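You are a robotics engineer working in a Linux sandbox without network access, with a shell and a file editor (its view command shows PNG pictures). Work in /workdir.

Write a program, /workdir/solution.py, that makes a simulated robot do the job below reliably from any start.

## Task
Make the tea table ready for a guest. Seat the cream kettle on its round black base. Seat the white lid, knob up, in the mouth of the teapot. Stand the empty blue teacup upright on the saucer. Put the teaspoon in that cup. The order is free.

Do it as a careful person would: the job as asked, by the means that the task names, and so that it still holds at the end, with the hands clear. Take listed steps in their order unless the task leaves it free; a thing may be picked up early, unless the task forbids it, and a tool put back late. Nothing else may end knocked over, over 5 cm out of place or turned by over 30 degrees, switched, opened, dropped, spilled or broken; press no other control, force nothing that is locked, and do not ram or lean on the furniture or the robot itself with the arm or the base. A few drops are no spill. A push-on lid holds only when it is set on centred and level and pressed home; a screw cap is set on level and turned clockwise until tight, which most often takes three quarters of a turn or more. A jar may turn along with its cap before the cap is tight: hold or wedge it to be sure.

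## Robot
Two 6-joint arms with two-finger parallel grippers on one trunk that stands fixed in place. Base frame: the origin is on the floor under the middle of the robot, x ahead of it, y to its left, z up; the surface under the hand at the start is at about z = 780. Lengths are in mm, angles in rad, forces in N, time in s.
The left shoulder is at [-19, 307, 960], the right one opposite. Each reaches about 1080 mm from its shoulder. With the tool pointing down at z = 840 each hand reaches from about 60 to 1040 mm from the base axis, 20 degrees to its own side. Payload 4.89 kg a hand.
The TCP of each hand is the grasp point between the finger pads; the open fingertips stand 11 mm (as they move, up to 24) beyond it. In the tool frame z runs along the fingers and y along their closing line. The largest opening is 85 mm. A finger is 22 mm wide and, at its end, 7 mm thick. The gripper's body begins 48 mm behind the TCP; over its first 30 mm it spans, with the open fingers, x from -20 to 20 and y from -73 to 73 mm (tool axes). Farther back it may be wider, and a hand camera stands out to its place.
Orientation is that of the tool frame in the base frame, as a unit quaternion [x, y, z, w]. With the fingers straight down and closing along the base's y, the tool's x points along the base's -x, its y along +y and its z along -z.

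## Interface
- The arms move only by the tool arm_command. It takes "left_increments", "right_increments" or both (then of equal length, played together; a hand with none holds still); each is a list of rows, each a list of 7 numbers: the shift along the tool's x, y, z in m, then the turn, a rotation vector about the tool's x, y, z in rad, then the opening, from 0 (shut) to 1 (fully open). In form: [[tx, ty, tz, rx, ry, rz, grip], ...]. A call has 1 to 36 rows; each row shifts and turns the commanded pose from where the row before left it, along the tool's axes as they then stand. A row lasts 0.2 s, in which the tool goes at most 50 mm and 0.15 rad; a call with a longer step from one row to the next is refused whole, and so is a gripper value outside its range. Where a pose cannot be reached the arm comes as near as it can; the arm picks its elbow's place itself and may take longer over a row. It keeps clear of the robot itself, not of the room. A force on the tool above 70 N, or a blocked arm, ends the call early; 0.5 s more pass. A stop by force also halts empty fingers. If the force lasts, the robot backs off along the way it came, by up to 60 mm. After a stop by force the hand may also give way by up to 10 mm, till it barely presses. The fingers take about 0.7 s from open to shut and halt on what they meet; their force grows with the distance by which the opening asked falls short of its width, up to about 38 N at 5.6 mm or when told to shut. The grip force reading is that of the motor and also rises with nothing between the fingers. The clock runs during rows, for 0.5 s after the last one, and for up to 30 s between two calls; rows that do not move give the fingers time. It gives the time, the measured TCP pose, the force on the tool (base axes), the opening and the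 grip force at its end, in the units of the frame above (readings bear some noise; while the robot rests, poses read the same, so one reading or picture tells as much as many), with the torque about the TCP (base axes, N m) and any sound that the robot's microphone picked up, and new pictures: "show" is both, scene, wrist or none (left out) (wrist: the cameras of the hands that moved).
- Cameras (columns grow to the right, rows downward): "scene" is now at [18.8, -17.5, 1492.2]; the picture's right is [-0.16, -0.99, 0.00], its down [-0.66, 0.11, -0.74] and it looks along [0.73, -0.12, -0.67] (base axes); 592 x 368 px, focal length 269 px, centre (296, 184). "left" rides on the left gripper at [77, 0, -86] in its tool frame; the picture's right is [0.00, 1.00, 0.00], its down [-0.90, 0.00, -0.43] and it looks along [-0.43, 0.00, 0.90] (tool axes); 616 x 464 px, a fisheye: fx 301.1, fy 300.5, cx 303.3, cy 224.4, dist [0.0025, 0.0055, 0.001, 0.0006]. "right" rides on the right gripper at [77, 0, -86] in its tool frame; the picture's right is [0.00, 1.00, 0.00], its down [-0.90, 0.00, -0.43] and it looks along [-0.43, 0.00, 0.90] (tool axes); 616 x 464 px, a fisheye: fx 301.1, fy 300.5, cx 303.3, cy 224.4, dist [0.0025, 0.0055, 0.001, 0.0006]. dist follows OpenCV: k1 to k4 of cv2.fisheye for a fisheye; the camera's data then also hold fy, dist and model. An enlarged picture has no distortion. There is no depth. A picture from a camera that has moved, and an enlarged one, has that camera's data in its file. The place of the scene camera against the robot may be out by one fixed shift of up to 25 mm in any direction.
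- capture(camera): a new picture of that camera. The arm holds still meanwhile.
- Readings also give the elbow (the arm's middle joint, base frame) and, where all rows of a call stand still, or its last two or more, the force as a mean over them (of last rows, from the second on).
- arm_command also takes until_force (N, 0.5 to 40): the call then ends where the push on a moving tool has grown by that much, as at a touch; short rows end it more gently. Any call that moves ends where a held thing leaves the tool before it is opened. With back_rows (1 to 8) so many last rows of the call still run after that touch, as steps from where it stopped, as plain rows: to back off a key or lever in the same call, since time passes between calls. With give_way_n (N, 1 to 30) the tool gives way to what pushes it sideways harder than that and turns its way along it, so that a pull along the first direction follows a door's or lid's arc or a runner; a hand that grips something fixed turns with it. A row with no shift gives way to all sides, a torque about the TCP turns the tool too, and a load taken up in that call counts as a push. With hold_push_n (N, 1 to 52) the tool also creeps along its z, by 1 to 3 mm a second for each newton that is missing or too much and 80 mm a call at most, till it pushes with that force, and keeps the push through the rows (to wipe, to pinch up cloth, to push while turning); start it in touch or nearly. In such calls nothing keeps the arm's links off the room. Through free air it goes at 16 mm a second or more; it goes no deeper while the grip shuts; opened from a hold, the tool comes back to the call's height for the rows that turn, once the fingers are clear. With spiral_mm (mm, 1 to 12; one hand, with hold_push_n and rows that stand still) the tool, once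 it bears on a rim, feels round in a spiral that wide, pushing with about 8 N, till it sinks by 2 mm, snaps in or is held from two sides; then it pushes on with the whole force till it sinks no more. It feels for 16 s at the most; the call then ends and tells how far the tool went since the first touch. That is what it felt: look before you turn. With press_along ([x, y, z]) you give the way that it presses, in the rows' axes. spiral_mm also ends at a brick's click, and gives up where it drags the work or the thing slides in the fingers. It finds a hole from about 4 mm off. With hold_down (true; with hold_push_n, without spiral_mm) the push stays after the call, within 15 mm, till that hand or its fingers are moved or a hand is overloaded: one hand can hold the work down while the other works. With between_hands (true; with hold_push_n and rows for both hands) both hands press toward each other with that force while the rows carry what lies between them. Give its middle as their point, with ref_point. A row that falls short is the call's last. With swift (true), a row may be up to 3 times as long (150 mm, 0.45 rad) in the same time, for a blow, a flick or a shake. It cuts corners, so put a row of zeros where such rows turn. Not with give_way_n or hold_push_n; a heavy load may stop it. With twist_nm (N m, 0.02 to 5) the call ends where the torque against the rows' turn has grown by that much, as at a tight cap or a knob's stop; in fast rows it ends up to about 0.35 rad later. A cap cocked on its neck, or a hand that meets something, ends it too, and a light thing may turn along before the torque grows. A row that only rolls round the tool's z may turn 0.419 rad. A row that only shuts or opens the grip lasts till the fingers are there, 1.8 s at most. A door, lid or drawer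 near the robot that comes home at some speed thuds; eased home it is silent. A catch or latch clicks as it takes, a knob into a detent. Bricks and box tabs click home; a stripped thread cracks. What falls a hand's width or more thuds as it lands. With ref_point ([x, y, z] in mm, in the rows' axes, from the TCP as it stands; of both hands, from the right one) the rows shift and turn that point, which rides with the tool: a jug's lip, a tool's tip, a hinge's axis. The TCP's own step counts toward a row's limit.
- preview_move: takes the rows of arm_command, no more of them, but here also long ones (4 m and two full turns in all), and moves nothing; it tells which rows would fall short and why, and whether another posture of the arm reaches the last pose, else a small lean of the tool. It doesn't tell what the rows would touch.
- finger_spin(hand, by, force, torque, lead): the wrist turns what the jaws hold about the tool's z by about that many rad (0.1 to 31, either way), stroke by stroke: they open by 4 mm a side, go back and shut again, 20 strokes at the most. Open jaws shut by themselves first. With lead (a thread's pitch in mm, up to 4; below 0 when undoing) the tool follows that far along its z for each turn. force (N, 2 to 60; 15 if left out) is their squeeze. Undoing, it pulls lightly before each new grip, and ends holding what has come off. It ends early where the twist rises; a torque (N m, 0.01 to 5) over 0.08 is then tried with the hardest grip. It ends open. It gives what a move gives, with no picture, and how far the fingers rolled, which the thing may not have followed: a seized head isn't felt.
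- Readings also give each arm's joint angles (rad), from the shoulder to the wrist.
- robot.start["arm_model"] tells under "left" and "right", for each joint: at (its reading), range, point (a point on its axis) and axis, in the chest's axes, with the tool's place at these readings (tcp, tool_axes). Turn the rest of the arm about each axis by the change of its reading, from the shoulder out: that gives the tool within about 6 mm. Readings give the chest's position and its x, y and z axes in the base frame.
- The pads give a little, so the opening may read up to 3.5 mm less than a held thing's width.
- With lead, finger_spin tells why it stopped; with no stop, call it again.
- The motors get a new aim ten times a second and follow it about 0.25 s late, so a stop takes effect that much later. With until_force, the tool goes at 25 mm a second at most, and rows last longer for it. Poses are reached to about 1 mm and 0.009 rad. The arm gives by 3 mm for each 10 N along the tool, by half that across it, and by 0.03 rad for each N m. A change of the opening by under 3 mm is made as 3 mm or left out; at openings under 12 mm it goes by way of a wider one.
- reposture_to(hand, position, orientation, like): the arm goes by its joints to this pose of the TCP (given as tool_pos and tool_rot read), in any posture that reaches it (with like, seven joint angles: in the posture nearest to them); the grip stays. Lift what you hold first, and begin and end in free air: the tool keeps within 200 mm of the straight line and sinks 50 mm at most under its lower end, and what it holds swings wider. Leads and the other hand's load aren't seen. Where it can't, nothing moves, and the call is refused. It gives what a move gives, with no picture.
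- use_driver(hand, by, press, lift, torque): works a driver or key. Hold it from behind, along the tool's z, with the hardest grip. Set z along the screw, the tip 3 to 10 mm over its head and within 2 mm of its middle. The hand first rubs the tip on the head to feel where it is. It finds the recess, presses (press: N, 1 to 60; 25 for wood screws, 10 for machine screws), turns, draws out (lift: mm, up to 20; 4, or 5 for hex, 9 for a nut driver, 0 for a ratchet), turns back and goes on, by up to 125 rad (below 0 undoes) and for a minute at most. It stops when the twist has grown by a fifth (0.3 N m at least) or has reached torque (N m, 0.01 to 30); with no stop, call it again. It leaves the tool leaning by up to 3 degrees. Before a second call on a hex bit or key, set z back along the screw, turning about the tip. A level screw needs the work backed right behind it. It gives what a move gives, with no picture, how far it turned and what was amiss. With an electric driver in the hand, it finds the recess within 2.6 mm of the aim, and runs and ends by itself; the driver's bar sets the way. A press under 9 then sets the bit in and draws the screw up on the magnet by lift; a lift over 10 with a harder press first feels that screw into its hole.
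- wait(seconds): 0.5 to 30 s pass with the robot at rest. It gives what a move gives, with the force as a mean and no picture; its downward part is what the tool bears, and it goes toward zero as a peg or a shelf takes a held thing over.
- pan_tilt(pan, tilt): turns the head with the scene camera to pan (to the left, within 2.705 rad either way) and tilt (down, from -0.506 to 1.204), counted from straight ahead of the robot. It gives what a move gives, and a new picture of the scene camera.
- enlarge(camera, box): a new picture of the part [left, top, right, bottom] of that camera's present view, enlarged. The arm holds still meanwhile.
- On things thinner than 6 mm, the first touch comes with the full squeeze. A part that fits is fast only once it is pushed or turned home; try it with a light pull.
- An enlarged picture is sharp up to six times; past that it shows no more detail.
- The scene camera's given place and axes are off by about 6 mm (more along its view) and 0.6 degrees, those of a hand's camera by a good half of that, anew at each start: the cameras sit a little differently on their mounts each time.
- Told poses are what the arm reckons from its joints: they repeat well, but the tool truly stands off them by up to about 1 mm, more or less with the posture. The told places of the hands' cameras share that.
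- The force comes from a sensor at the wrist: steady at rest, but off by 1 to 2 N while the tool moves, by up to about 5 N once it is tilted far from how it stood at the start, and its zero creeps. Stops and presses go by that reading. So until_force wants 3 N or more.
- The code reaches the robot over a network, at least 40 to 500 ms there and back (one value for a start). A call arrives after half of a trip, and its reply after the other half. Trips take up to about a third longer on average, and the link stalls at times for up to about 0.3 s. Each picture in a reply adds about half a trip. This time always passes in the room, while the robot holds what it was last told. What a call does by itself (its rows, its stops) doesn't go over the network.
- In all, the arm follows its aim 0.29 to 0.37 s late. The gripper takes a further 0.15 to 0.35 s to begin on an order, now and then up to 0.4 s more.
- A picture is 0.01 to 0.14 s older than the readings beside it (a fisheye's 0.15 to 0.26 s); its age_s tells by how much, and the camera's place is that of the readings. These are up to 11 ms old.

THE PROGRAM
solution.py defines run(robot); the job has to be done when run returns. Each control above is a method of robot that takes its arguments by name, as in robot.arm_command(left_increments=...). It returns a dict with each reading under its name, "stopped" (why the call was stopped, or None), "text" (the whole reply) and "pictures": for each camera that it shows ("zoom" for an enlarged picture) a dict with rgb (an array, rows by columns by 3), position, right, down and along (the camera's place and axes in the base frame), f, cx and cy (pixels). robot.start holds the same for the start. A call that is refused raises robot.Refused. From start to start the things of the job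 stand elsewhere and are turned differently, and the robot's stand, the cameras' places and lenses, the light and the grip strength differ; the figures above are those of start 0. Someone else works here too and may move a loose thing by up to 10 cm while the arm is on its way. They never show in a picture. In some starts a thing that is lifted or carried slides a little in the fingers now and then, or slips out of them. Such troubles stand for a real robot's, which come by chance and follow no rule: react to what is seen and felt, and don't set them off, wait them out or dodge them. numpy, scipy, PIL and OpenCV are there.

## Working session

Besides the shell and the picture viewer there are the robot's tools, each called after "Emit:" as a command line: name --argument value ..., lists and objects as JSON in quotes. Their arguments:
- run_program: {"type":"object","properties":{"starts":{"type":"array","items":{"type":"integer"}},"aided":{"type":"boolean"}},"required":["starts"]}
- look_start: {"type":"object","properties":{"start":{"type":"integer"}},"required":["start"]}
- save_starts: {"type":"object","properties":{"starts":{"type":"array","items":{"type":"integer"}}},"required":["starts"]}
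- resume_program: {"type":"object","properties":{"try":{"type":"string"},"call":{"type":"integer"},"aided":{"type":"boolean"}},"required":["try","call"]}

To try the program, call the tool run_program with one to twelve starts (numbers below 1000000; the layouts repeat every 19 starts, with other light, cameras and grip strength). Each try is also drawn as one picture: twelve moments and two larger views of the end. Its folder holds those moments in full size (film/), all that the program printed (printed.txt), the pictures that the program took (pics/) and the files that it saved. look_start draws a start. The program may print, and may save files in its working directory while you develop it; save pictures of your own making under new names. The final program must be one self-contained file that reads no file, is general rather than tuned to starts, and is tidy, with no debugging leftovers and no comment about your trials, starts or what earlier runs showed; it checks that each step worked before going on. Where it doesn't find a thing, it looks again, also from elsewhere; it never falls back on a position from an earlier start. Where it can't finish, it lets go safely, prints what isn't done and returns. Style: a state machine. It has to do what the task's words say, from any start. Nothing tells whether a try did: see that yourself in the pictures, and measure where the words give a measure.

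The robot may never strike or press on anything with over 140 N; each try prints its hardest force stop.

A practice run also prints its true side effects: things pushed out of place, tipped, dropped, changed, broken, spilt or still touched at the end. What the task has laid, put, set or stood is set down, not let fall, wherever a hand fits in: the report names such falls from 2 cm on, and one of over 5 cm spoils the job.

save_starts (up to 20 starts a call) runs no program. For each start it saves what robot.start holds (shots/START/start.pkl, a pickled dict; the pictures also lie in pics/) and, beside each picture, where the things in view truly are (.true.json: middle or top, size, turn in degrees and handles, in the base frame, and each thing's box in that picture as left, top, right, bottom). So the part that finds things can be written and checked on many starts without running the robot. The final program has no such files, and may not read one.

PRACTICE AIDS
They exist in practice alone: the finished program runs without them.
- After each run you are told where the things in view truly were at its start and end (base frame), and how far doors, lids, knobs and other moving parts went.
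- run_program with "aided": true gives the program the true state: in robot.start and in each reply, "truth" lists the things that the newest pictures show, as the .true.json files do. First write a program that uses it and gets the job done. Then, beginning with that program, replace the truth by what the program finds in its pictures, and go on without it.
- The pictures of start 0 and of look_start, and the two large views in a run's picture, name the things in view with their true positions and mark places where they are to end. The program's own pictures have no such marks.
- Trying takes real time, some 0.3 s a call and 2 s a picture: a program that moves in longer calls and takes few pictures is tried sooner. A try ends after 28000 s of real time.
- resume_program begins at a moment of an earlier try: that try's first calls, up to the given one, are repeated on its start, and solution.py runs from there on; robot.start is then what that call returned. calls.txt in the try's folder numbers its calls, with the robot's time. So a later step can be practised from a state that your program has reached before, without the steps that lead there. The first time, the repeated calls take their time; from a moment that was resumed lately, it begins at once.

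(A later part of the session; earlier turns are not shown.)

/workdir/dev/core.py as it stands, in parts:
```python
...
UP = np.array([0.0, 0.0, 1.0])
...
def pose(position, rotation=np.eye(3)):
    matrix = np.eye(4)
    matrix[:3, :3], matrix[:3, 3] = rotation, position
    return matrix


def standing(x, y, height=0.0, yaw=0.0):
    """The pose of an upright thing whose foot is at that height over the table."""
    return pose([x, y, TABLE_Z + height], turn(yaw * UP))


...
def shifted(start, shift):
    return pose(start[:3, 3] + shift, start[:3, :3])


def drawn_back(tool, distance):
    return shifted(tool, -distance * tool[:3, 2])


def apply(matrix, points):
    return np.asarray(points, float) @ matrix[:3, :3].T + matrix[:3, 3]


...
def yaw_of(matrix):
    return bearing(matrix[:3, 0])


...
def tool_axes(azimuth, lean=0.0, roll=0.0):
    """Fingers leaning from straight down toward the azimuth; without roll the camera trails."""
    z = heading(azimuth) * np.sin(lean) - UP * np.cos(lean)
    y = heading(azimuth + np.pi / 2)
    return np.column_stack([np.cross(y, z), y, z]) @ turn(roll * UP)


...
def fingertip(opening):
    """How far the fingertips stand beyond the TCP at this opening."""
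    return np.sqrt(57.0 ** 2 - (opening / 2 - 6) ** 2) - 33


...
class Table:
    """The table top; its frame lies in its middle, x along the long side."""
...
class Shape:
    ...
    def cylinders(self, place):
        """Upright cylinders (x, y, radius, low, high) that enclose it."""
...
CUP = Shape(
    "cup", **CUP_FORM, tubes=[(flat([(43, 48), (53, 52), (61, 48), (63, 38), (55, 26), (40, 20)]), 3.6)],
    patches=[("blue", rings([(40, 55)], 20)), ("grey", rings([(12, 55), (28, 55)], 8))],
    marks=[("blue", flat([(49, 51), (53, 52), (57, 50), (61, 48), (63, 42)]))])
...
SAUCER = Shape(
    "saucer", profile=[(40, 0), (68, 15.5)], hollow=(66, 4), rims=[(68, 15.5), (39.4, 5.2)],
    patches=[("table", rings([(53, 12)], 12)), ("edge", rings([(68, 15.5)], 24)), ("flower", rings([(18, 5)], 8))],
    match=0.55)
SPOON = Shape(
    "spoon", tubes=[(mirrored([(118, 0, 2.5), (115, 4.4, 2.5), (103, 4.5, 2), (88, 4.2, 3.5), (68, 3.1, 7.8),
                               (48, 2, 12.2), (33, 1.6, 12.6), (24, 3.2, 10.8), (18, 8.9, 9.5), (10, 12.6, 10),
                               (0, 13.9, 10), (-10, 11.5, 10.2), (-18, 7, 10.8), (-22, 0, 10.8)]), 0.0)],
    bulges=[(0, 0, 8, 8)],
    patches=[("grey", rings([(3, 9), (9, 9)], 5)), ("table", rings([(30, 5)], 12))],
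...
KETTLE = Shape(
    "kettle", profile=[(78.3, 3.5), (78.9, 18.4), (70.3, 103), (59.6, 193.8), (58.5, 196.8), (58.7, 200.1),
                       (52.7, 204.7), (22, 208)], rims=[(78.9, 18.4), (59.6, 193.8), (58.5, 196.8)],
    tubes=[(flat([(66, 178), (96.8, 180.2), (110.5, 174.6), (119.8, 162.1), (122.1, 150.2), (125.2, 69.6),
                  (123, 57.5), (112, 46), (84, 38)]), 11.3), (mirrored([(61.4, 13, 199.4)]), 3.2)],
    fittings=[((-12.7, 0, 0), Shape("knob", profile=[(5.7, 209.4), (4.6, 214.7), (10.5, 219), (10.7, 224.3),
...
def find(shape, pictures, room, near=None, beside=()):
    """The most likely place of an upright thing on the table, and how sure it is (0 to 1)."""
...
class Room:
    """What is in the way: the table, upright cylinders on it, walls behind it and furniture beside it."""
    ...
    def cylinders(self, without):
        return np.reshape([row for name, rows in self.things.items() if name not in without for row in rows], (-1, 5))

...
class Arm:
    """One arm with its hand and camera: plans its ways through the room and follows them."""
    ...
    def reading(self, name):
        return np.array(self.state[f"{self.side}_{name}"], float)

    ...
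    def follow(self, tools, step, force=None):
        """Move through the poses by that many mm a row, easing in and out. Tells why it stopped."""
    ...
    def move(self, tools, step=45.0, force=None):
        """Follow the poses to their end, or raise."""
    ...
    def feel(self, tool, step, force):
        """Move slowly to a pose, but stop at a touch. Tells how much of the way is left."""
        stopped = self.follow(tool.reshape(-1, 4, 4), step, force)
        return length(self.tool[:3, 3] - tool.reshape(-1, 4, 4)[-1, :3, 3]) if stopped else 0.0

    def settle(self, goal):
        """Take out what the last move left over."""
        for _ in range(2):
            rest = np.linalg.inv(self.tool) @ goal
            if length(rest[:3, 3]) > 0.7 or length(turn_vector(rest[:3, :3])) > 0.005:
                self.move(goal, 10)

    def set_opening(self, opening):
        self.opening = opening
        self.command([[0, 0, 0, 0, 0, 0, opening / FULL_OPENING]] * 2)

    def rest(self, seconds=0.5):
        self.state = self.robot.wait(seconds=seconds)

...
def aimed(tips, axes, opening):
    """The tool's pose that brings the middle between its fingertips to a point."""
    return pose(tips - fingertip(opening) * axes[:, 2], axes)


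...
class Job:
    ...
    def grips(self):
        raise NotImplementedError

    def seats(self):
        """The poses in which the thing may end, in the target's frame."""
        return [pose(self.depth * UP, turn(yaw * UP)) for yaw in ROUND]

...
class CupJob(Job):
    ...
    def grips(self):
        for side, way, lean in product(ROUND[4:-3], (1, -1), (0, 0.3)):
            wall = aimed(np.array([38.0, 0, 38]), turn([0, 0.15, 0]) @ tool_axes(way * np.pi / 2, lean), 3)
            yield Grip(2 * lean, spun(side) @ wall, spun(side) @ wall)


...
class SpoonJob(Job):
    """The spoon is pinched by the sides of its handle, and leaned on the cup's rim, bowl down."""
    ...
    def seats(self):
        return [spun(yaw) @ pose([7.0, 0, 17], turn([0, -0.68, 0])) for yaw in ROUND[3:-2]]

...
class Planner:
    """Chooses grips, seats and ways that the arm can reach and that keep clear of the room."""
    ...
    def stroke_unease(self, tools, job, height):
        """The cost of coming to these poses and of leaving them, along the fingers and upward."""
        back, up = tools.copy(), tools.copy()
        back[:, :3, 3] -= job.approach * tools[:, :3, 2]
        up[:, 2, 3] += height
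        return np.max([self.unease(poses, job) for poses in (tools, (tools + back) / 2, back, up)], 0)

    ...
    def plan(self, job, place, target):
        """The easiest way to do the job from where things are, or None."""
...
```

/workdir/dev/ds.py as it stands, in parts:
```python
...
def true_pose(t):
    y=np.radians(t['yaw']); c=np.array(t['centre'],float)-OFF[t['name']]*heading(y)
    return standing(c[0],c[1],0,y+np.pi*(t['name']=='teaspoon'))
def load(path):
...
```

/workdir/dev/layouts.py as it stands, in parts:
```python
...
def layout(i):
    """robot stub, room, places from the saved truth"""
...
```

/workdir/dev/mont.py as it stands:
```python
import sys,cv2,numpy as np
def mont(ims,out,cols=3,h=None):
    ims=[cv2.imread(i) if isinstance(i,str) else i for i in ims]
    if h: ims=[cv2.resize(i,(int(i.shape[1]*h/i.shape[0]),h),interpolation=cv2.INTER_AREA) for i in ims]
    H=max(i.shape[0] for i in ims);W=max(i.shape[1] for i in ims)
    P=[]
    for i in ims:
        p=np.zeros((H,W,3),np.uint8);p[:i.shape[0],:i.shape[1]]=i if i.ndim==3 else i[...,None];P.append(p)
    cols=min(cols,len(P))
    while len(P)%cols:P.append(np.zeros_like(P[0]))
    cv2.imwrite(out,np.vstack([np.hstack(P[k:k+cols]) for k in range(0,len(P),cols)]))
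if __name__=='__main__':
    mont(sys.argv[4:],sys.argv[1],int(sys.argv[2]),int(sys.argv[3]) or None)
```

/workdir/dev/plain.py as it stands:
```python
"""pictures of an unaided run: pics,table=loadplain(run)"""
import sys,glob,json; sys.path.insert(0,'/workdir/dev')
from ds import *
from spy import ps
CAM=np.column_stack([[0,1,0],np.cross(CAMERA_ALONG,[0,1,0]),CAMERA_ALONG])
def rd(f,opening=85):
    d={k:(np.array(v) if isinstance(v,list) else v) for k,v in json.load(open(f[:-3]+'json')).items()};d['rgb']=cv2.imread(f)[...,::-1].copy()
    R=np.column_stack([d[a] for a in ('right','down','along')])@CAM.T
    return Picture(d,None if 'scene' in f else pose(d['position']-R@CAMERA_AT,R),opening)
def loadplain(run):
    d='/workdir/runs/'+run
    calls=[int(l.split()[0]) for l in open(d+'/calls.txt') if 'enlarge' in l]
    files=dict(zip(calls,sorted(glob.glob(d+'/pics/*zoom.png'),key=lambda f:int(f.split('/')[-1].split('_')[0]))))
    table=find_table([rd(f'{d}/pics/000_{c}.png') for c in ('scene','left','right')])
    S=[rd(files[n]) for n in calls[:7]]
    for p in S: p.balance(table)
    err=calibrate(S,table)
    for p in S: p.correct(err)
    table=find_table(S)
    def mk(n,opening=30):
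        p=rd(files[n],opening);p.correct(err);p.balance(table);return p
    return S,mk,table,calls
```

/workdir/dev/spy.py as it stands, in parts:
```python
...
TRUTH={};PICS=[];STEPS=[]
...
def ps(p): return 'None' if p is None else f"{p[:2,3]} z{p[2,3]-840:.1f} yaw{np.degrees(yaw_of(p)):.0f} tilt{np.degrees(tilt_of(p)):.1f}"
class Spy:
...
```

View /tmp/v1.png

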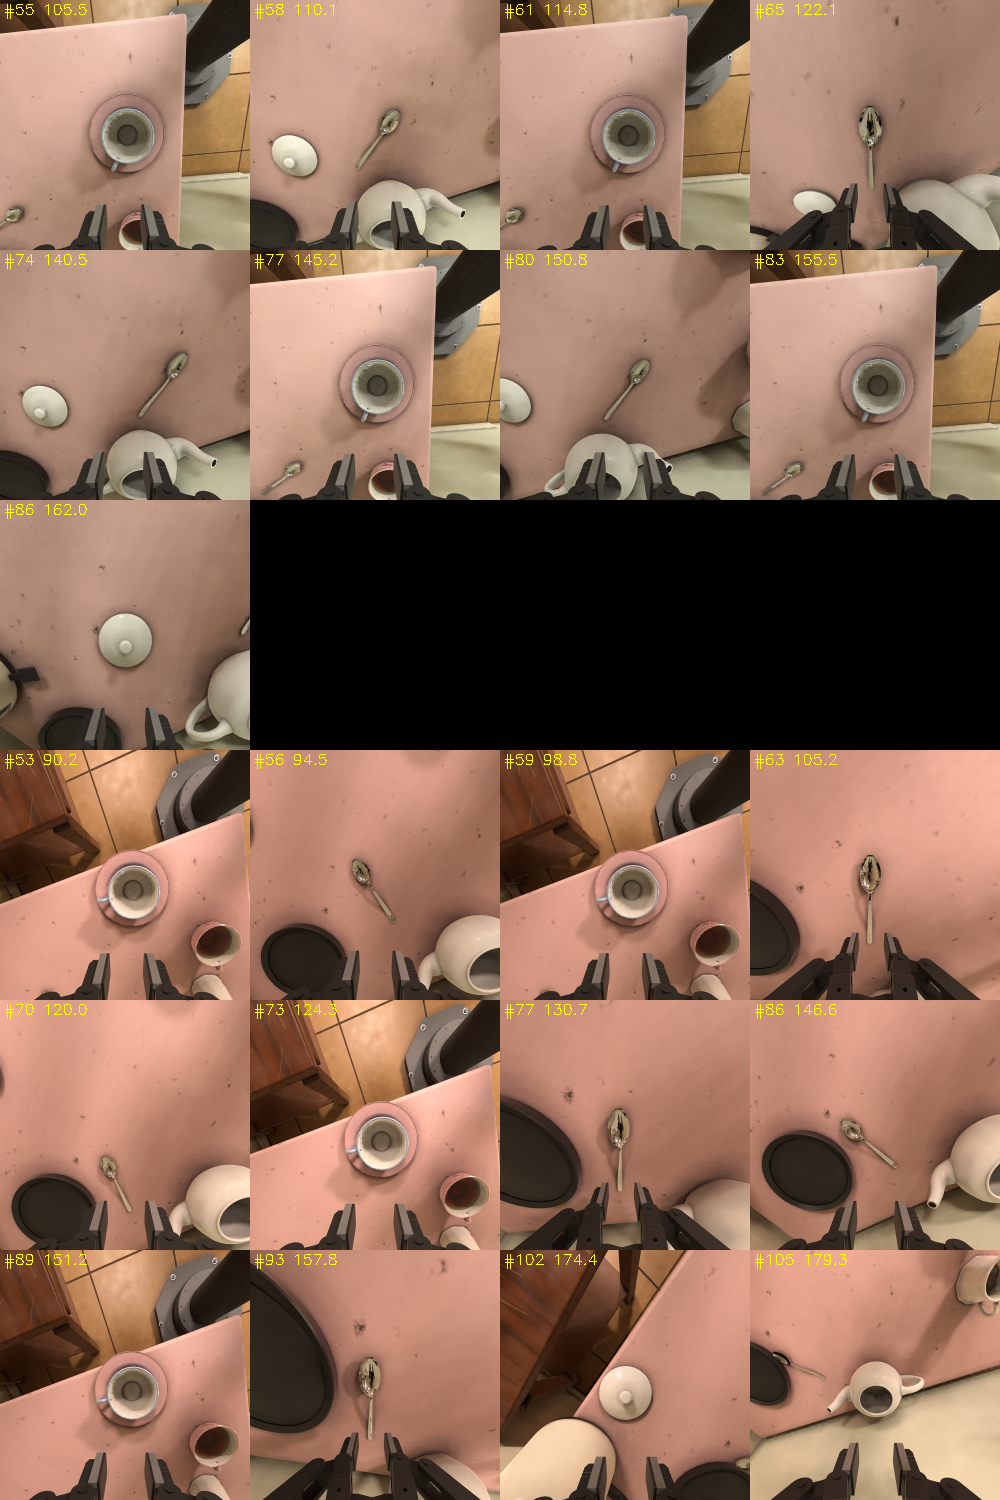

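```bash
cd /workdir; cat > /tmp/s2.py <<'E'
import sys; sys.path.insert(0,'/workdir/dev')
from plain import *
from layouts import layout
for run,ns in (('030_start316',(63,77,93)),('029_start301',(222,238,255)),('030_start315',(65,))):
    S,mk,table,calls=loadplain(run)
    for n in ns:
        p=mk(n,30);f,s=find(SPOON,[p],Room(table),p.tool)
        g=np.linalg.inv(f)@drawn_back(p.tool,-60);tip=apply(g,fingertip(7)*UP)
        print(run,n,ps(f),round(s,2),'tip',tip,'lean',round(np.arcsin(g[0,2]),2),'skew',round(-g[0,1],2))
for L,c,y in ((11,[790,-81,847],171),(12,[939,-242,847],-97)):
    arm,room,P=layout(L);pl=Planner(arm);job=SpoonJob()
    P[CUP]=P[SAUCER]@pose(5*UP);P[SPOON]=true_pose(dict(name='teaspoon',centre=c,yaw=y))
    if L==12: P[KETTLE]=standing(1018,-351,16,np.radians(149))
    for sh in P: room.things[sh.name]=sh.cylinders(P[sh])
    G=list(job.grips());c=pl.stroke_unease(P[SPOON]@np.array([g.coming for g in G]),job,25)
    print(L,np.isfinite(c).sum(),{(round(apply(g.coming,24*UP)[0]),round(np.arcsin(g.coming[0,2]),1)) for g,x in zip(G,c) if np.isfinite(x)},pl.plan(job,P[SPOON],P[CUP]) is not None)
    for g in G[:25:5]: print('  lean',round(np.arcsin(g.shut[0,2]),1),np.isfinite(pl.stroke_unease(P[CUP]@np.array(job.seats())@g.shut,job,65)).sum())
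E
python /tmp/s2.py; cat dev/spoontest.py
```

```text
030_start316 63 [ 799.9 -274.2] z0.0 yaw47 tilt0.0 0.89 tip [69.   1.4  0.7] lean -0.0 skew 0.01
030_start316 77 [ 884.4 -262.4] z0.0 yaw37 tilt0.0 0.78 tip [66.8  1.4  0.7] lean 0.19 skew -0.02
030_start316 93 [ 905.3 -281.8] z0.0 yaw60 tilt0.0 0.8 tip [68.1  0.6  2.8] lean 0.2 skew -0.01
029_start301 222 [ 735.2 -144.8] z0.0 yaw-135 tilt0.0 0.81 tip [66.3 -1.6  0.1] lean 0.0 skew -0.01
029_start301 238 [ 650.5 -170.3] z0.0 yaw-134 tilt0.0 0.65 tip [68.8 -0.2  3.3] lean -0.2 skew 0.1
029_start301 255 [ 655.7 -188.9] z0.0 yaw-151 tilt0.0 0.57 tip [70.8 -0.5 -0.9] lean -0.0 skew -0.02
030_start315 65 [ 773.9 -129. ] z0.0 yaw-13 tilt0.0 0.92 tip [67.8 -0.9  3.9] lean 0.2 skew -0.01
11 114 {(92, np.float64(0.4)), (60, np.float64(0.2)), (68, np.float64(0.4)), (80, np.float64(0.4)), (68, np.float64(0.0)), (60, np.float64(0.4)), (92, np.float64(0.2)), (60, np.float64(0.0)), (68, np.float64(0.2)), (80, np.float64(0.2))} False
  lean -0.2 17
  lean 0.0 17
  lean 0.2 17
  lean 0.4 14
  lean -0.4 17
12 0 set() False
  lean -0.2 17
  lean 0.0 17
  lean 0.2 15
  lean 0.4 7
  lean -0.4 17
import sys,pickle,types; sys.path.insert(0,'/workdir/dev')
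from spy import *
from ds import true_pose
def spoontests(robot,tests,shot=14):
    out=sys.stdout;sys.stdout=open('log.txt','w',buffering=1)
    spy=Spy(robot);spy.start=pickle.load(open(f'/workdir/shots/{shot}/start.pkl','rb'))
    arm=Arm(spy,'right',Room(Table(798,-220,-np.pi/4)));arm.rest();arm.opening=30
    def S():
        spy.enlarge(camera='right',box=[180,40,430,290]);return TRUTH[SPOON][1]
    t=S();home=standing(700,-260,0,np.radians(-70))
    try:
      for along,tipz,side,lean,pre in tests:
        P=true_pose(t);P[2,3]=840
        tool=P@aimed(np.array([along,side,tipz]),tool_axes(0,lean),7)
        arm.move(shifted(tool,20*UP),20);left=arm.feel(tool,4,6)
        if not left: arm.settle(tool)
        if pre: arm.set_opening(pre)
        arm.set_opening(0);w=arm.width;F=arm.reading('contact_force')
        st=arm.follow(shifted(arm.tool,25*UP)[None],6);arm.rest();t1=S();w1=arm.width
        Q=np.linalg.inv(P)@true_pose(t1)
        if w1>1.5:
            goal=home@np.linalg.inv(P)@shifted(tool,0.5*UP)
            if gap(goal,arm.tool)>50: arm.move(shifted(arm.tool,170*UP));arm.go(shifted(goal,190*UP))
            arm.move(shifted(goal,20*UP),20);arm.feel(goal,5,5)
        arm.set_opening(30);arm.move(shifted(arm.tool,25*UP),20);arm.rest();t0=t;t=S()
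        print(f'== along {along} tipz {tipz} side {side} lean {lean} pre {pre}: left {left:.0f} tilt0 {t0["tilt"]} w {w:.1f}->{w1:.1f} F {F} {"LEFT" if st else ""} held tilt {t1["tilt"]} z {np.array(t1["foot_top_z"])-840} yaw {np.degrees(yaw_of(Q)):.0f} after tilt {t["tilt"]}')
    except Exception:
        import traceback;traceback.print_exc(file=sys.stdout)
    sys.stdout.close();sys.stdout=out
```

```bash
cd /workdir; awk '$2>80 && $2<135' runs/030_start317/calls.txt | sed 's/ s arm_command/a/;s/ s wait/w/;s/ s enlarge/E/' | tr '\n' ';'
cat > dev/spoontest2.py <<'E'
import sys,pickle,types; sys.path.insert(0,'/workdir/dev')
from spy import *
from ds import true_pose
def spoontests(robot,tests,shot=13):
    out=sys.stdout;sys.stdout=open('log.txt','w',buffering=1)
    spy=Spy(robot);spy.start=pickle.load(open(f'/workdir/shots/{shot}/start.pkl','rb'))
    arm=Arm(spy,'right',Room(Table(798,-220,-np.pi/4)));arm.rest();arm.opening=30
    def S():
        spy.enlarge(camera='right',box=[100,0,510,310]);return TRUTH[SPOON][1]
    t=S();home=standing(720,-250,0,np.radians(20))
    try:
      for kind,*a in tests:
        P=true_pose(t);P[2,3]=840;t0=t
        if kind=='g':
            along,tipz,side,lean,roll=a
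            tool=P@aimed(np.array([along,side,tipz+11*abs(np.sin(lean))]),tool_axes(0,lean,roll),7)
            arm.opening=30;arm.move(shifted(tool,30*UP),20);left=arm.feel(tool,4,6)
            if not left: arm.settle(tool)
            arm.set_opening(0);w=arm.width;F=arm.reading('contact_force')
            st=arm.follow(shifted(arm.tool,25*UP)[None],6);arm.rest();t1=S();w1=arm.width
            Q=np.linalg.inv(P)@true_pose(t1)
            if w1>1.5:
                goal=home@np.linalg.inv(P)@shifted(tool,0.5*UP)
                arm.move(shifted(goal,20*UP),20);arm.feel(goal,5,5)
            arm.set_opening(30);arm.move(shifted(arm.tool,35*UP),20);arm.rest();t=S()
            print(f'== grip {a}: left {left:.0f} tilt0 {t0["tilt"]} w {w:.1f}->{w1:.1f} F {F} {"LEFT" if st else ""} held tilt {t1["tilt"]} z {np.array(t1["foot_top_z"])-840} yaw {np.degrees(yaw_of(Q)):.0f} after tilt {t["tilt"]}')
        else:
            along,az,lean,roll,deeper,way=a
            axes=tool_axes(az,lean,roll);c=np.array([(x,y,0) for x in (-11,11) for y in (-7,7)])@axes.T;low=c[c[:,2]<c[:,2].min()+1].mean(0)
            tool=P@aimed(np.array([along,0,0])-low,axes,0)
            arm.opening=0;arm.move(shifted(tool,35*UP),20);arm.move(shifted(tool,18*UP),20);F0=arm.reading('contact_force');left=arm.feel(tool,1.2,3.5);F1=arm.reading('contact_force')
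            way=P[:3,:3]@[*way,0];start=shifted(arm.tool,-deeper*UP);rest=arm.feel(np.array([start,shifted(start,way)]),5,15);F2=arm.reading('contact_force')
            arm.move(shifted(arm.tool,35*UP),10);arm.rest();t=S();Q=np.linalg.inv(P)@true_pose(t)
            print(f'== drag {a}: touch at {left:.1f} rest {rest:.0f} F {F1-F0} {F2-F0} point moved {apply(Q,[along,0,0])-[along,0,0]} yaw {np.degrees(yaw_of(Q)):.0f} tilt {t["tilt"]}')
    except Exception:
        import traceback;traceback.print_exc(file=sys.stdout)
    sys.stdout.close();sys.stdout=out
E
cat > solution.py <<'E'
import sys; sys.path.insert(0,'/workdir/dev')
from spoontest2 import *
def run(robot):
    G=('g',68,1.5,0,0,0)
    spoontests(robot,[G,('d',0,0,0,0,1,(-60,0)),('d',0,0,0,1.57,1,(40,-40)),G,('d',105,0,0,0,1,(50,0)),('d',105,0,0,1.57,1,(-40,-40)),G,
      ('d',0,0,.5,0,1,(-60,0)),('d',0,1.57,.5,-1.57,1,(0,-60)),G,('d',105,1.2,.5,0,1,(0,-60)),('d',45,0,0,0,1,(-40,40)),G,
      ('g',68,1.5,0,.2,0),('g',60,1.5,0,.2,0),('g',60,.5,0,.2,0),('g',68,1.5,0,-.2,0),('g',68,1.5,0,-.4,0),('g',80,.7,0,-.2,0),('g',68,1.5,5,0,0),('g',68,1.5,0,0,.1),('g',60,1.5,0,0,.2),('g',60,1.5,0,0,0)])
E
```

```text
46 81.2a;47 83.5a;48 84.6a;49 85.6a;50 88.6a;51 89.8w;52 90.0E;53 92.0a;54 95.3a;55 97.3a;56 98.5w;57 98.7E;58 101.7a;59 102.9w;60 103.1E;61 106.2a;62 107.4w;63 107.5E;64 109.7a;65 114.7a;66 115.9w;67 116.3E;68 120.6a;69 121.6a;70 122.7a;71 124.3a;72 126.6a;73 127.8w;74 128.1E;75 131.6a;76 132.8w;77 133.0E;
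```

Emit:
resume_program --try "030_start317" --call 66 --aided true

```text
start 317: the program ran to its end; ended at 262 s after 79 calls; force stops 0; side effects: none; picture: runs/031_start317/film.png
truly, at the start (base frame, mm): kettle middle [937.0, -563.0, 938.0], turned -178.0 degrees; kettle base middle [1101.0, -316.0, 851.0], turned 111.0 degrees; teapot lid middle [789.0, -417.0, 860.0], turned 119.0 degrees; teapot middle [900.0, -52.0, 899.0], turned 130.0 degrees; floral teacup middle [629.0, -351.0, 868.0], turned -63.0 degrees; floral saucer middle [519.0, -154.0, 849.0], turned -12.0 degrees; teaspoon middle [862.0, -222.0, 847.0], turned -12.0 degrees; floral teacup middle [568.0, 45.0, 868.0], turned 45.0 degrees; milk jug middle [674.0, 122.0, 890.0], turned 45.0 degrees; Q key middle [419.0, -654.0, 841.0], slid to -0.0 (shut 0.0, open 6.0); A key middle [397.0, -644.0, 833.0], slid to -0.0 (shut 0.0, open 6.0); Z key middle [375.0, -633.0, 825.0], slid to -0.0 (shut 0.0, open 6.0); W key middle [404.0, -669.0, 841.0], slid to -0.0 (shut 0.0, open 6.0); S key middle [382.0, -658.0, 833.0], slid to -0.0 (shut 0.0, open 6.0); X key middle [360.0, -648.0, 825.0], slid to -0.0 (shut 0.0, open 6.0); E key middle [389.0, -684.0, 841.0], slid to -0.0 (shut 0.0, open 6.0)
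truly, at the end (base frame, mm): kettle middle [937.0, -563.0, 938.0], turned -178.0 degrees; kettle base middle [1101.0, -316.0, 851.0], turned 111.0 degrees; teapot lid middle [789.0, -417.0, 860.0], turned 119.0 degrees; teapot middle [900.0, -52.0, 899.0], turned 130.0 degrees; floral teacup middle [525.0, -164.0, 873.0], turned -61.0 degrees; floral saucer middle [519.0, -154.0, 849.0], turned -12.0 degrees; teaspoon middle [709.0, -254.0, 847.0], turned -160.0 degrees; kettle switch middle [910.0, -467.0, 862.0], turned to -0.0 degrees (shut 0.0, open 14.0); floral teacup middle [568.0, 45.0, 868.0], turned 45.0 degrees; yellow floral tea towel middle [383.0, 495.0, 1441.0], its own corners [[303.0, 527.0, 1331.0], [426.0, 439.0, 1323.0], [442.0, 448.0, 1336.0], [343.0, 542.0, 1327.0]], 18% lying open; milk jug middle [674.0, 122.0, 890.0], turned 45.0 degrees; kettle lid middle [965.0, -562.0, 1039.0], turned to -0.0 degrees (shut 0.0, open 82.0)
truly, parts that move: Q key slides from 0 (shut) to 6 (open) mm: -0 at the start, -0 to -0 on the way, -0 at the end; A key slides from 0 (shut) to 6 (open) mm: -0 at the start, -0 to -0 on the way, -0 at the end; Z key slides from 0 (shut) to 6 (open) mm: -0 at the start, -0 to -0 on the way, -0 at the end; W key slides from 0 (shut) to 6 (open) mm: -0 at the start, -0 to -0 on the way, -0 at the end; S key slides from 0 (shut) to 6 (open) mm: -0 at the start, -0 to -0 on the way, -0 at the end; X key slides from 0 (shut) to 6 (open) mm: -0 at the start, -0 to -0 on the way, -0 at the end; E key slides from 0 (shut) to 6 (open) mm: -0 at the start, -0 to -0 on the way, -0 at the end; D key slides from 0 (shut) to 6 (open) mm: -0 at the start, -0 to -0 on the way, -0 at the end
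```

```bash
cd /workdir; cat runs/031*/log.txt | grep -v stopped | cut -c1-200
```

```text
== grip [68, 1.5, 0, 0, 0]: left 0 tilt0 0 w 7.8->7.8 F [0.2 0.1 0.8]  held tilt 0 z [25. 39.] yaw -1 after tilt 0
== drag [0, 0, 0, 0, 1, (-60, 0)]: touch at 5.8 rest 0 F [0.2 0.3 0.6] [1.2 0.1 2.6] point moved [-60.4  -0.4   0. ] yaw 0 tilt 0
== drag [0, 0, 0, 1.57, 1, (40, -40)]: touch at 8.1 rest 0 F [0.5 0.2 0.2] [-0.3  1.6  3. ] point moved [ 38.9 -39.4   0. ] yaw 2 tilt 3
== grip [68, 1.5, 0, 0, 0]: left 0 tilt0 3 w 8.1->8.1 F [0.  0.2 0.1]  held tilt 3 z [24. 40.] yaw 1 after tilt 5
== drag [105, 0, 0, 0, 1, (50, 0)]: touch at 3.0 rest 0 F [-0.2  0.1  1. ] [-0.9 -0.4  2.5] point moved [48.7 -1.5  0. ] yaw -0 tilt 0
== drag [105, 0, 0, 1.57, 1, (-40, -40)]: touch at 2.7 rest 0 F [0.1 0.4 0.4] [0.1 1.7 3.2] point moved [-40.1 -40.3   0. ] yaw -0 tilt 0
== grip [68, 1.5, 0, 0, 0]: left 0 tilt0 0 w 8.1->8.1 F [0.4 0.  0.5]  held tilt 0 z [25. 39.] yaw -0 after tilt 0
== drag [0, 0, 0.5, 0, 1, (-60, 0)]: touch at 4.4 rest 0 F [0.3 0.3 1. ] [0.9 0.8 2.5] point moved [-59.8  -0.6   0. ] yaw -0 tilt 0
Traceback (most recent call last):
  File "/workdir/dev/spoontest2.py", line 31, in spoontests
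    arm.opening=0;arm.move(shifted(tool,35*UP),20);arm.move(shifted(tool,18*UP),20);F0=arm.reading('contact_force');left=arm.feel(tool,1.2,3.5);F1=arm.reading('contact_force')
                                                   ~~~~~~~~^^^^^^^^^^^^^^^^^^^^^^^^
  File "/workdir/dev/core.py", line 883, in move
    raise Trouble("a move fell short of its goal")
core.Trouble: a move fell short of its goal
```

```bash
cd /workdir; cat > solution.py <<'E'
import sys; sys.path.insert(0,'/workdir/dev')
from spoontest2 import *
def run(robot):
    G=('g',68,1.5,0,0,0)
    spoontests(robot,[G,('d',0,-1.57,.5,1.57,1,(0,60)),('d',105,-1.2,.5,0,1,(0,-60)),('d',45,0,0,0,1,(-40,40)),G,
      ('g',68,1.5,0,.2,0),('g',68,2.5,0,.2,0),('g',60,1.5,0,.2,0),('g',60,.5,0,.2,0),('g',68,2.5,0,-.2,0),('g',68,2.5,0,-.4,0),('g',68,2.5,0,0,0),('g',68,3.5,0,0,0),('g',80,.7,0,-.2,0),('g',80,1.7,0,-.2,0),('g',68,1.5,5,0,0),('g',68,1.5,0,0,.1),('g',60,1.5,0,0,.2),('g',60,1.5,0,0,0),('g',60,3.5,0,0,0),('g',64,3.5,0,-.1,0)])
E
```

```text
(no output)
```

Emit:
resume_program --try "030_start317" --call 66 --aided true

```text
start 317: the program ran to its end; ended at 149 s after 18 calls; force stops 0; side effects: none; picture: runs/032_start317/film.png
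truly, at the start (base frame, mm): kettle middle [937.0, -563.0, 938.0], turned -178.0 degrees; kettle base middle [1101.0, -316.0, 851.0], turned 111.0 degrees; teapot lid middle [789.0, -417.0, 860.0], turned 119.0 degrees; teapot middle [900.0, -52.0, 899.0], turned 130.0 degrees; floral teacup middle [629.0, -351.0, 868.0], turned -63.0 degrees; floral saucer middle [519.0, -154.0, 849.0], turned -12.0 degrees; teaspoon middle [862.0, -222.0, 847.0], turned -12.0 degrees; floral teacup middle [568.0, 45.0, 868.0], turned 45.0 degrees; milk jug middle [674.0, 122.0, 890.0], turned 45.0 degrees; Q key middle [419.0, -654.0, 841.0], slid to -0.0 (shut 0.0, open 6.0); A key middle [397.0, -644.0, 833.0], slid to -0.0 (shut 0.0, open 6.0); Z key middle [375.0, -633.0, 825.0], slid to -0.0 (shut 0.0, open 6.0); W key middle [404.0, -669.0, 841.0], slid to -0.0 (shut 0.0, open 6.0); S key middle [382.0, -658.0, 833.0], slid to -0.0 (shut 0.0, open 6.0); X key middle [360.0, -648.0, 825.0], slid to -0.0 (shut 0.0, open 6.0); E key middle [389.0, -684.0, 841.0], slid to -0.0 (shut 0.0, open 6.0)
truly, at the end (base frame, mm): kettle middle [937.0, -563.0, 938.0], turned -178.0 degrees; kettle base middle [1101.0, -316.0, 851.0], turned 111.0 degrees; teapot lid middle [789.0, -417.0, 860.0], turned 119.0 degrees; teapot middle [900.0, -52.0, 899.0], turned 130.0 degrees; floral teacup middle [525.0, -164.0, 873.0], turned -61.0 degrees; floral saucer middle [519.0, -154.0, 849.0], turned -12.0 degrees; teaspoon middle [765.0, -232.0, 847.0], turned -161.0 degrees; kettle switch middle [910.0, -467.0, 862.0], turned to -0.0 degrees (shut 0.0, open 14.0); floral teacup middle [568.0, 45.0, 868.0], turned 45.0 degrees; milk jug middle [674.0, 122.0, 890.0], turned 45.0 degrees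; kettle lid middle [965.0, -562.0, 1039.0], turned to -0.0 degrees (shut 0.0, open 82.0)
truly, parts that move: Q key slides from 0 (shut) to 6 (open) mm: -0 at the start, -0 to -0 on the way, -0 at the end; A key slides from 0 (shut) to 6 (open) mm: -0 at the start, -0 to -0 on the way, -0 at the end; Z key slides from 0 (shut) to 6 (open) mm: -0 at the start, -0 to -0 on the way, -0 at the end; W key slides from 0 (shut) to 6 (open) mm: -0 at the start, -0 to -0 on the way, -0 at the end; S key slides from 0 (shut) to 6 (open) mm: -0 at the start, -0 to -0 on the way, -0 at the end; X key slides from 0 (shut) to 6 (open) mm: -0 at the start, -0 to -0 on the way, -0 at the end; E key slides from 0 (shut) to 6 (open) mm: -0 at the start, -0 to -0 on the way, -0 at the end; kettle switch turns from 0 (shut) to 14 (open) degrees: -0 at the start, -0 to -0 on the way, -0 at the end
```

```bash
cd /workdir; cp dev/solution_030.py solution.py; cat runs/032*/log.txt | grep -v stopped | cut -c1-200
```

```text
== grip [68, 1.5, 0, 0, 0]: left 0 tilt0 0 w 7.8->7.8 F [0.5 0.2 0.5]  held tilt 0 z [25. 39.] yaw -0 after tilt 0
Traceback (most recent call last):
  File "/workdir/dev/spoontest2.py", line 31, in spoontests
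    arm.opening=0;arm.move(shifted(tool,35*UP),20);arm.move(shifted(tool,18*UP),20);F0=arm.reading('contact_force');left=arm.feel(tool,1.2,3.5);F1=arm.reading('contact_force')
                                                   ~~~~~~~~^^^^^^^^^^^^^^^^^^^^^^^^
  File "/workdir/dev/core.py", line 883, in move
    raise Trouble("a move fell short of its goal")
core.Trouble: a move fell short of its goal
```

```bash
cd /workdir; cat > solution.py <<'E'
import sys; sys.path.insert(0,'/workdir/dev')
from spoontest2 import *
def run(robot):
    G=('g',68,1.5,0,0,0)
    spoontests(robot,[G,
      ('g',68,1.5,0,.2,0),('g',68,2.5,0,.2,0),('g',60,1.5,0,.2,0),('g',60,.5,0,.2,0),('g',68,2.5,0,-.2,0),('g',68,2.5,0,-.4,0),('g',68,2.5,0,0,0),('g',68,3.5,0,0,0),('g',80,.7,0,-.2,0),('g',80,1.7,0,-.2,0),('g',68,1.5,5,0,0),('g',68,1.5,0,0,.1),('g',60,1.5,0,0,.2),('g',60,1.5,0,0,0),('g',60,3.5,0,0,0),('g',64,3.5,0,-.1,0),
      ('d',0,-1.57,.5,-1.57,1,(0,60)),('d',105,-1.2,.5,0,1,(0,-60)),('d',45,0,0,0,1,(-40,40))])
E
```

```text
(no output)
```

Emit:
resume_program --try "030_start317" --call 66 --aided true

```text
start 317: the program ran to its end; ended at 480 s after 248 calls; force stops 0; side effects: none; picture: runs/033_start317/film.png
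truly, at the start (base frame, mm): kettle middle [937.0, -563.0, 938.0], turned -178.0 degrees; kettle base middle [1101.0, -316.0, 851.0], turned 111.0 degrees; teapot lid middle [789.0, -417.0, 860.0], turned 119.0 degrees; teapot middle [900.0, -52.0, 899.0], turned 130.0 degrees; floral teacup middle [629.0, -351.0, 868.0], turned -63.0 degrees; floral saucer middle [519.0, -154.0, 849.0], turned -12.0 degrees; teaspoon middle [862.0, -222.0, 847.0], turned -12.0 degrees; floral teacup middle [568.0, 45.0, 868.0], turned 45.0 degrees; milk jug middle [674.0, 122.0, 890.0], turned 45.0 degrees; Q key middle [419.0, -654.0, 841.0], slid to -0.0 (shut 0.0, open 6.0); A key middle [397.0, -644.0, 833.0], slid to -0.0 (shut 0.0, open 6.0); Z key middle [375.0, -633.0, 825.0], slid to -0.0 (shut 0.0, open 6.0); W key middle [404.0, -669.0, 841.0], slid to -0.0 (shut 0.0, open 6.0); S key middle [382.0, -658.0, 833.0], slid to -0.0 (shut 0.0, open 6.0); X key middle [360.0, -648.0, 825.0], slid to -0.0 (shut 0.0, open 6.0); E key middle [389.0, -684.0, 841.0], slid to -0.0 (shut 0.0, open 6.0)
truly, at the end (base frame, mm): kettle middle [937.0, -563.0, 938.0], turned -178.0 degrees; kettle base middle [1101.0, -316.0, 851.0], turned 111.0 degrees; teapot lid middle [789.0, -417.0, 860.0], turned 119.0 degrees; teapot middle [900.0, -52.0, 899.0], turned 130.0 degrees; floral teacup middle [525.0, -164.0, 873.0], turned -61.0 degrees; floral saucer middle [519.0, -154.0, 849.0], turned -12.0 degrees; teaspoon middle [711.0, -223.0, 847.0], turned -176.0 degrees; floral teacup middle [568.0, 45.0, 868.0], turned 45.0 degrees; kettle switch middle [910.0, -467.0, 862.0], turned to -0.0 degrees (shut 0.0, open 14.0); milk jug middle [674.0, 122.0, 890.0], turned 45.0 degrees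; kettle lid middle [965.0, -562.0, 1039.0], turned to -0.0 degrees (shut 0.0, open 82.0)
truly, parts that move: Q key slides from 0 (shut) to 6 (open) mm: -0 at the start, -0 to -0 on the way, -0 at the end; A key slides from 0 (shut) to 6 (open) mm: -0 at the start, -0 to -0 on the way, -0 at the end; Z key slides from 0 (shut) to 6 (open) mm: -0 at the start, -0 to -0 on the way, -0 at the end; W key slides from 0 (shut) to 6 (open) mm: -0 at the start, -0 to -0 on the way, -0 at the end; S key slides from 0 (shut) to 6 (open) mm: -0 at the start, -0 to -0 on the way, -0 at the end; X key slides from 0 (shut) to 6 (open) mm: -0 at the start, -0 to -0 on the way, -0 at the end; E key slides from 0 (shut) to 6 (open) mm: -0 at the start, -0 to -0 on the way, -0 at the end; kettle switch turns from 0 (shut) to 14 (open) degrees: -0 at the start, -0 to -0 on the way, -0 at the end
```

```bash
cd /workdir; cp dev/solution_030.py solution.py; cat runs/033*/log.txt | grep -v stopped | cut -c1-200
```

```text
== grip [68, 1.5, 0, 0, 0]: left 0 tilt0 0 w 7.8->7.8 F [0.3 0.  0.3]  held tilt 0 z [24. 39.] yaw -1 after tilt 0
== grip [68, 1.5, 0, 0.2, 0]: left 0 tilt0 0 w 7.1->7.1 F [0.1 0.5 0.7]  held tilt 4 z [24. 40.] yaw 1 after tilt 5
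== grip [68, 2.5, 0, 0.2, 0]: left 0 tilt0 5 w 7.1->7.1 F [0.8 0.3 0.5]  held tilt 6 z [24. 41.] yaw 1 after tilt 0
== grip [60, 1.5, 0, 0.2, 0]: left 0 tilt0 0 w 6.8->6.8 F [0.6 0.3 0.6]  held tilt 9 z [23. 41.] yaw 1 after tilt 5
== grip [60, 0.5, 0, 0.2, 0]: left 0 tilt0 5 w 7.1->7.1 F [0.1 0.6 0.4]  held tilt 7 z [23. 41.] yaw 1 after tilt 5
== grip [68, 2.5, 0, -0.2, 0]: left 0 tilt0 5 w 0.0->0.0 F [-0.1 -0.2  5. ] LEFT held tilt 5 z [-1. 15.] yaw 6 after tilt 5
== grip [68, 2.5, 0, -0.4, 0]: left 0 tilt0 5 w 7.8->7.8 F [ 0.3 -0.3 -0.1]  held tilt 7 z [23. 40.] yaw 1 after tilt 18
== grip [68, 2.5, 0, 0, 0]: left 0 tilt0 18 w 7.1->2.8 F [ 0.2 -0.3  3. ]  held tilt 91 z [14. 55.] yaw 10 after tilt 5
== grip [68, 3.5, 0, 0, 0]: left 0 tilt0 5 w 7.8->7.8 F [0.5 0.1 0.5]  held tilt 6 z [23. 41.] yaw 1 after tilt 13
== grip [80, 0.7, 0, -0.2, 0]: left 0 tilt0 13 w 2.8->2.8 F [ 0.1 -0.1  5. ]  held tilt 87 z [13. 54.] yaw -10 after tilt 13
== grip [80, 1.7, 0, -0.2, 0]: left 0 tilt0 13 w 0.0->0.0 F [0.2 0.1 3. ] LEFT held tilt 0 z [ 0. 14.] yaw -2 after tilt 0
== grip [68, 1.5, 5, 0, 0]: left 0 tilt0 0 w 8.1->8.1 F [0.  0.3 0.5]  held tilt 13 z [22. 43.] yaw 2 after tilt 18
== grip [68, 1.5, 0, 0, 0.1]: left 0 tilt0 18 w 2.8->2.8 F [ 0.1 -0.2  0.6]  held tilt 91 z [15. 57.] yaw 4 after tilt 13
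== grip [60, 1.5, 0, 0, 0.2]: left 0 tilt0 13 w 2.8->2.8 F [-0.2  0.2  0.4]  held tilt 92 z [16. 57.] yaw -2 after tilt 13
== grip [60, 1.5, 0, 0, 0]: left 0 tilt0 13 w 7.1->7.1 F [-0.3  0.3  0.5]  held tilt 13 z [21. 43.] yaw -2 after tilt 13
== grip [60, 3.5, 0, 0, 0]: left 0 tilt0 13 w 7.1->7.1 F [ 0.1 -0.1  0. ]  held tilt 6 z [23. 41.] yaw -1 after tilt 0
== grip [64, 3.5, 0, -0.1, 0]: left 0 tilt0 0 w 5.9->0.0 F [ 0.2 -0.3  3.6] LEFT held tilt 18 z [-4. 19.] yaw 4 after tilt 18
== drag [0, -1.57, 0.5, -1.57, 1, (0, 60)]: touch at 4.4 rest 0 F [-0.3  0.3  0.9] [0.  0.  0.3] point moved [ 0.2 49.5  0. ] yaw -19 tilt 18
== drag [105, -1.2, 0.5, 0, 1, (0, -60)]: touch at 2.5 rest 0 F [-0.1  0.   1.3] [0.4 1.4 3.7] point moved [ -1.2 -61.1   0. ] yaw -2 tilt 5
== drag [45, 0, 0, 0, 1, (-40, 40)]: touch at 12.8 rest 0 F [-0.1  0.   0.8] [ 0.8 -1.2  3.3] point moved [-40.   39.1   0. ] yaw 1 tilt 18
```

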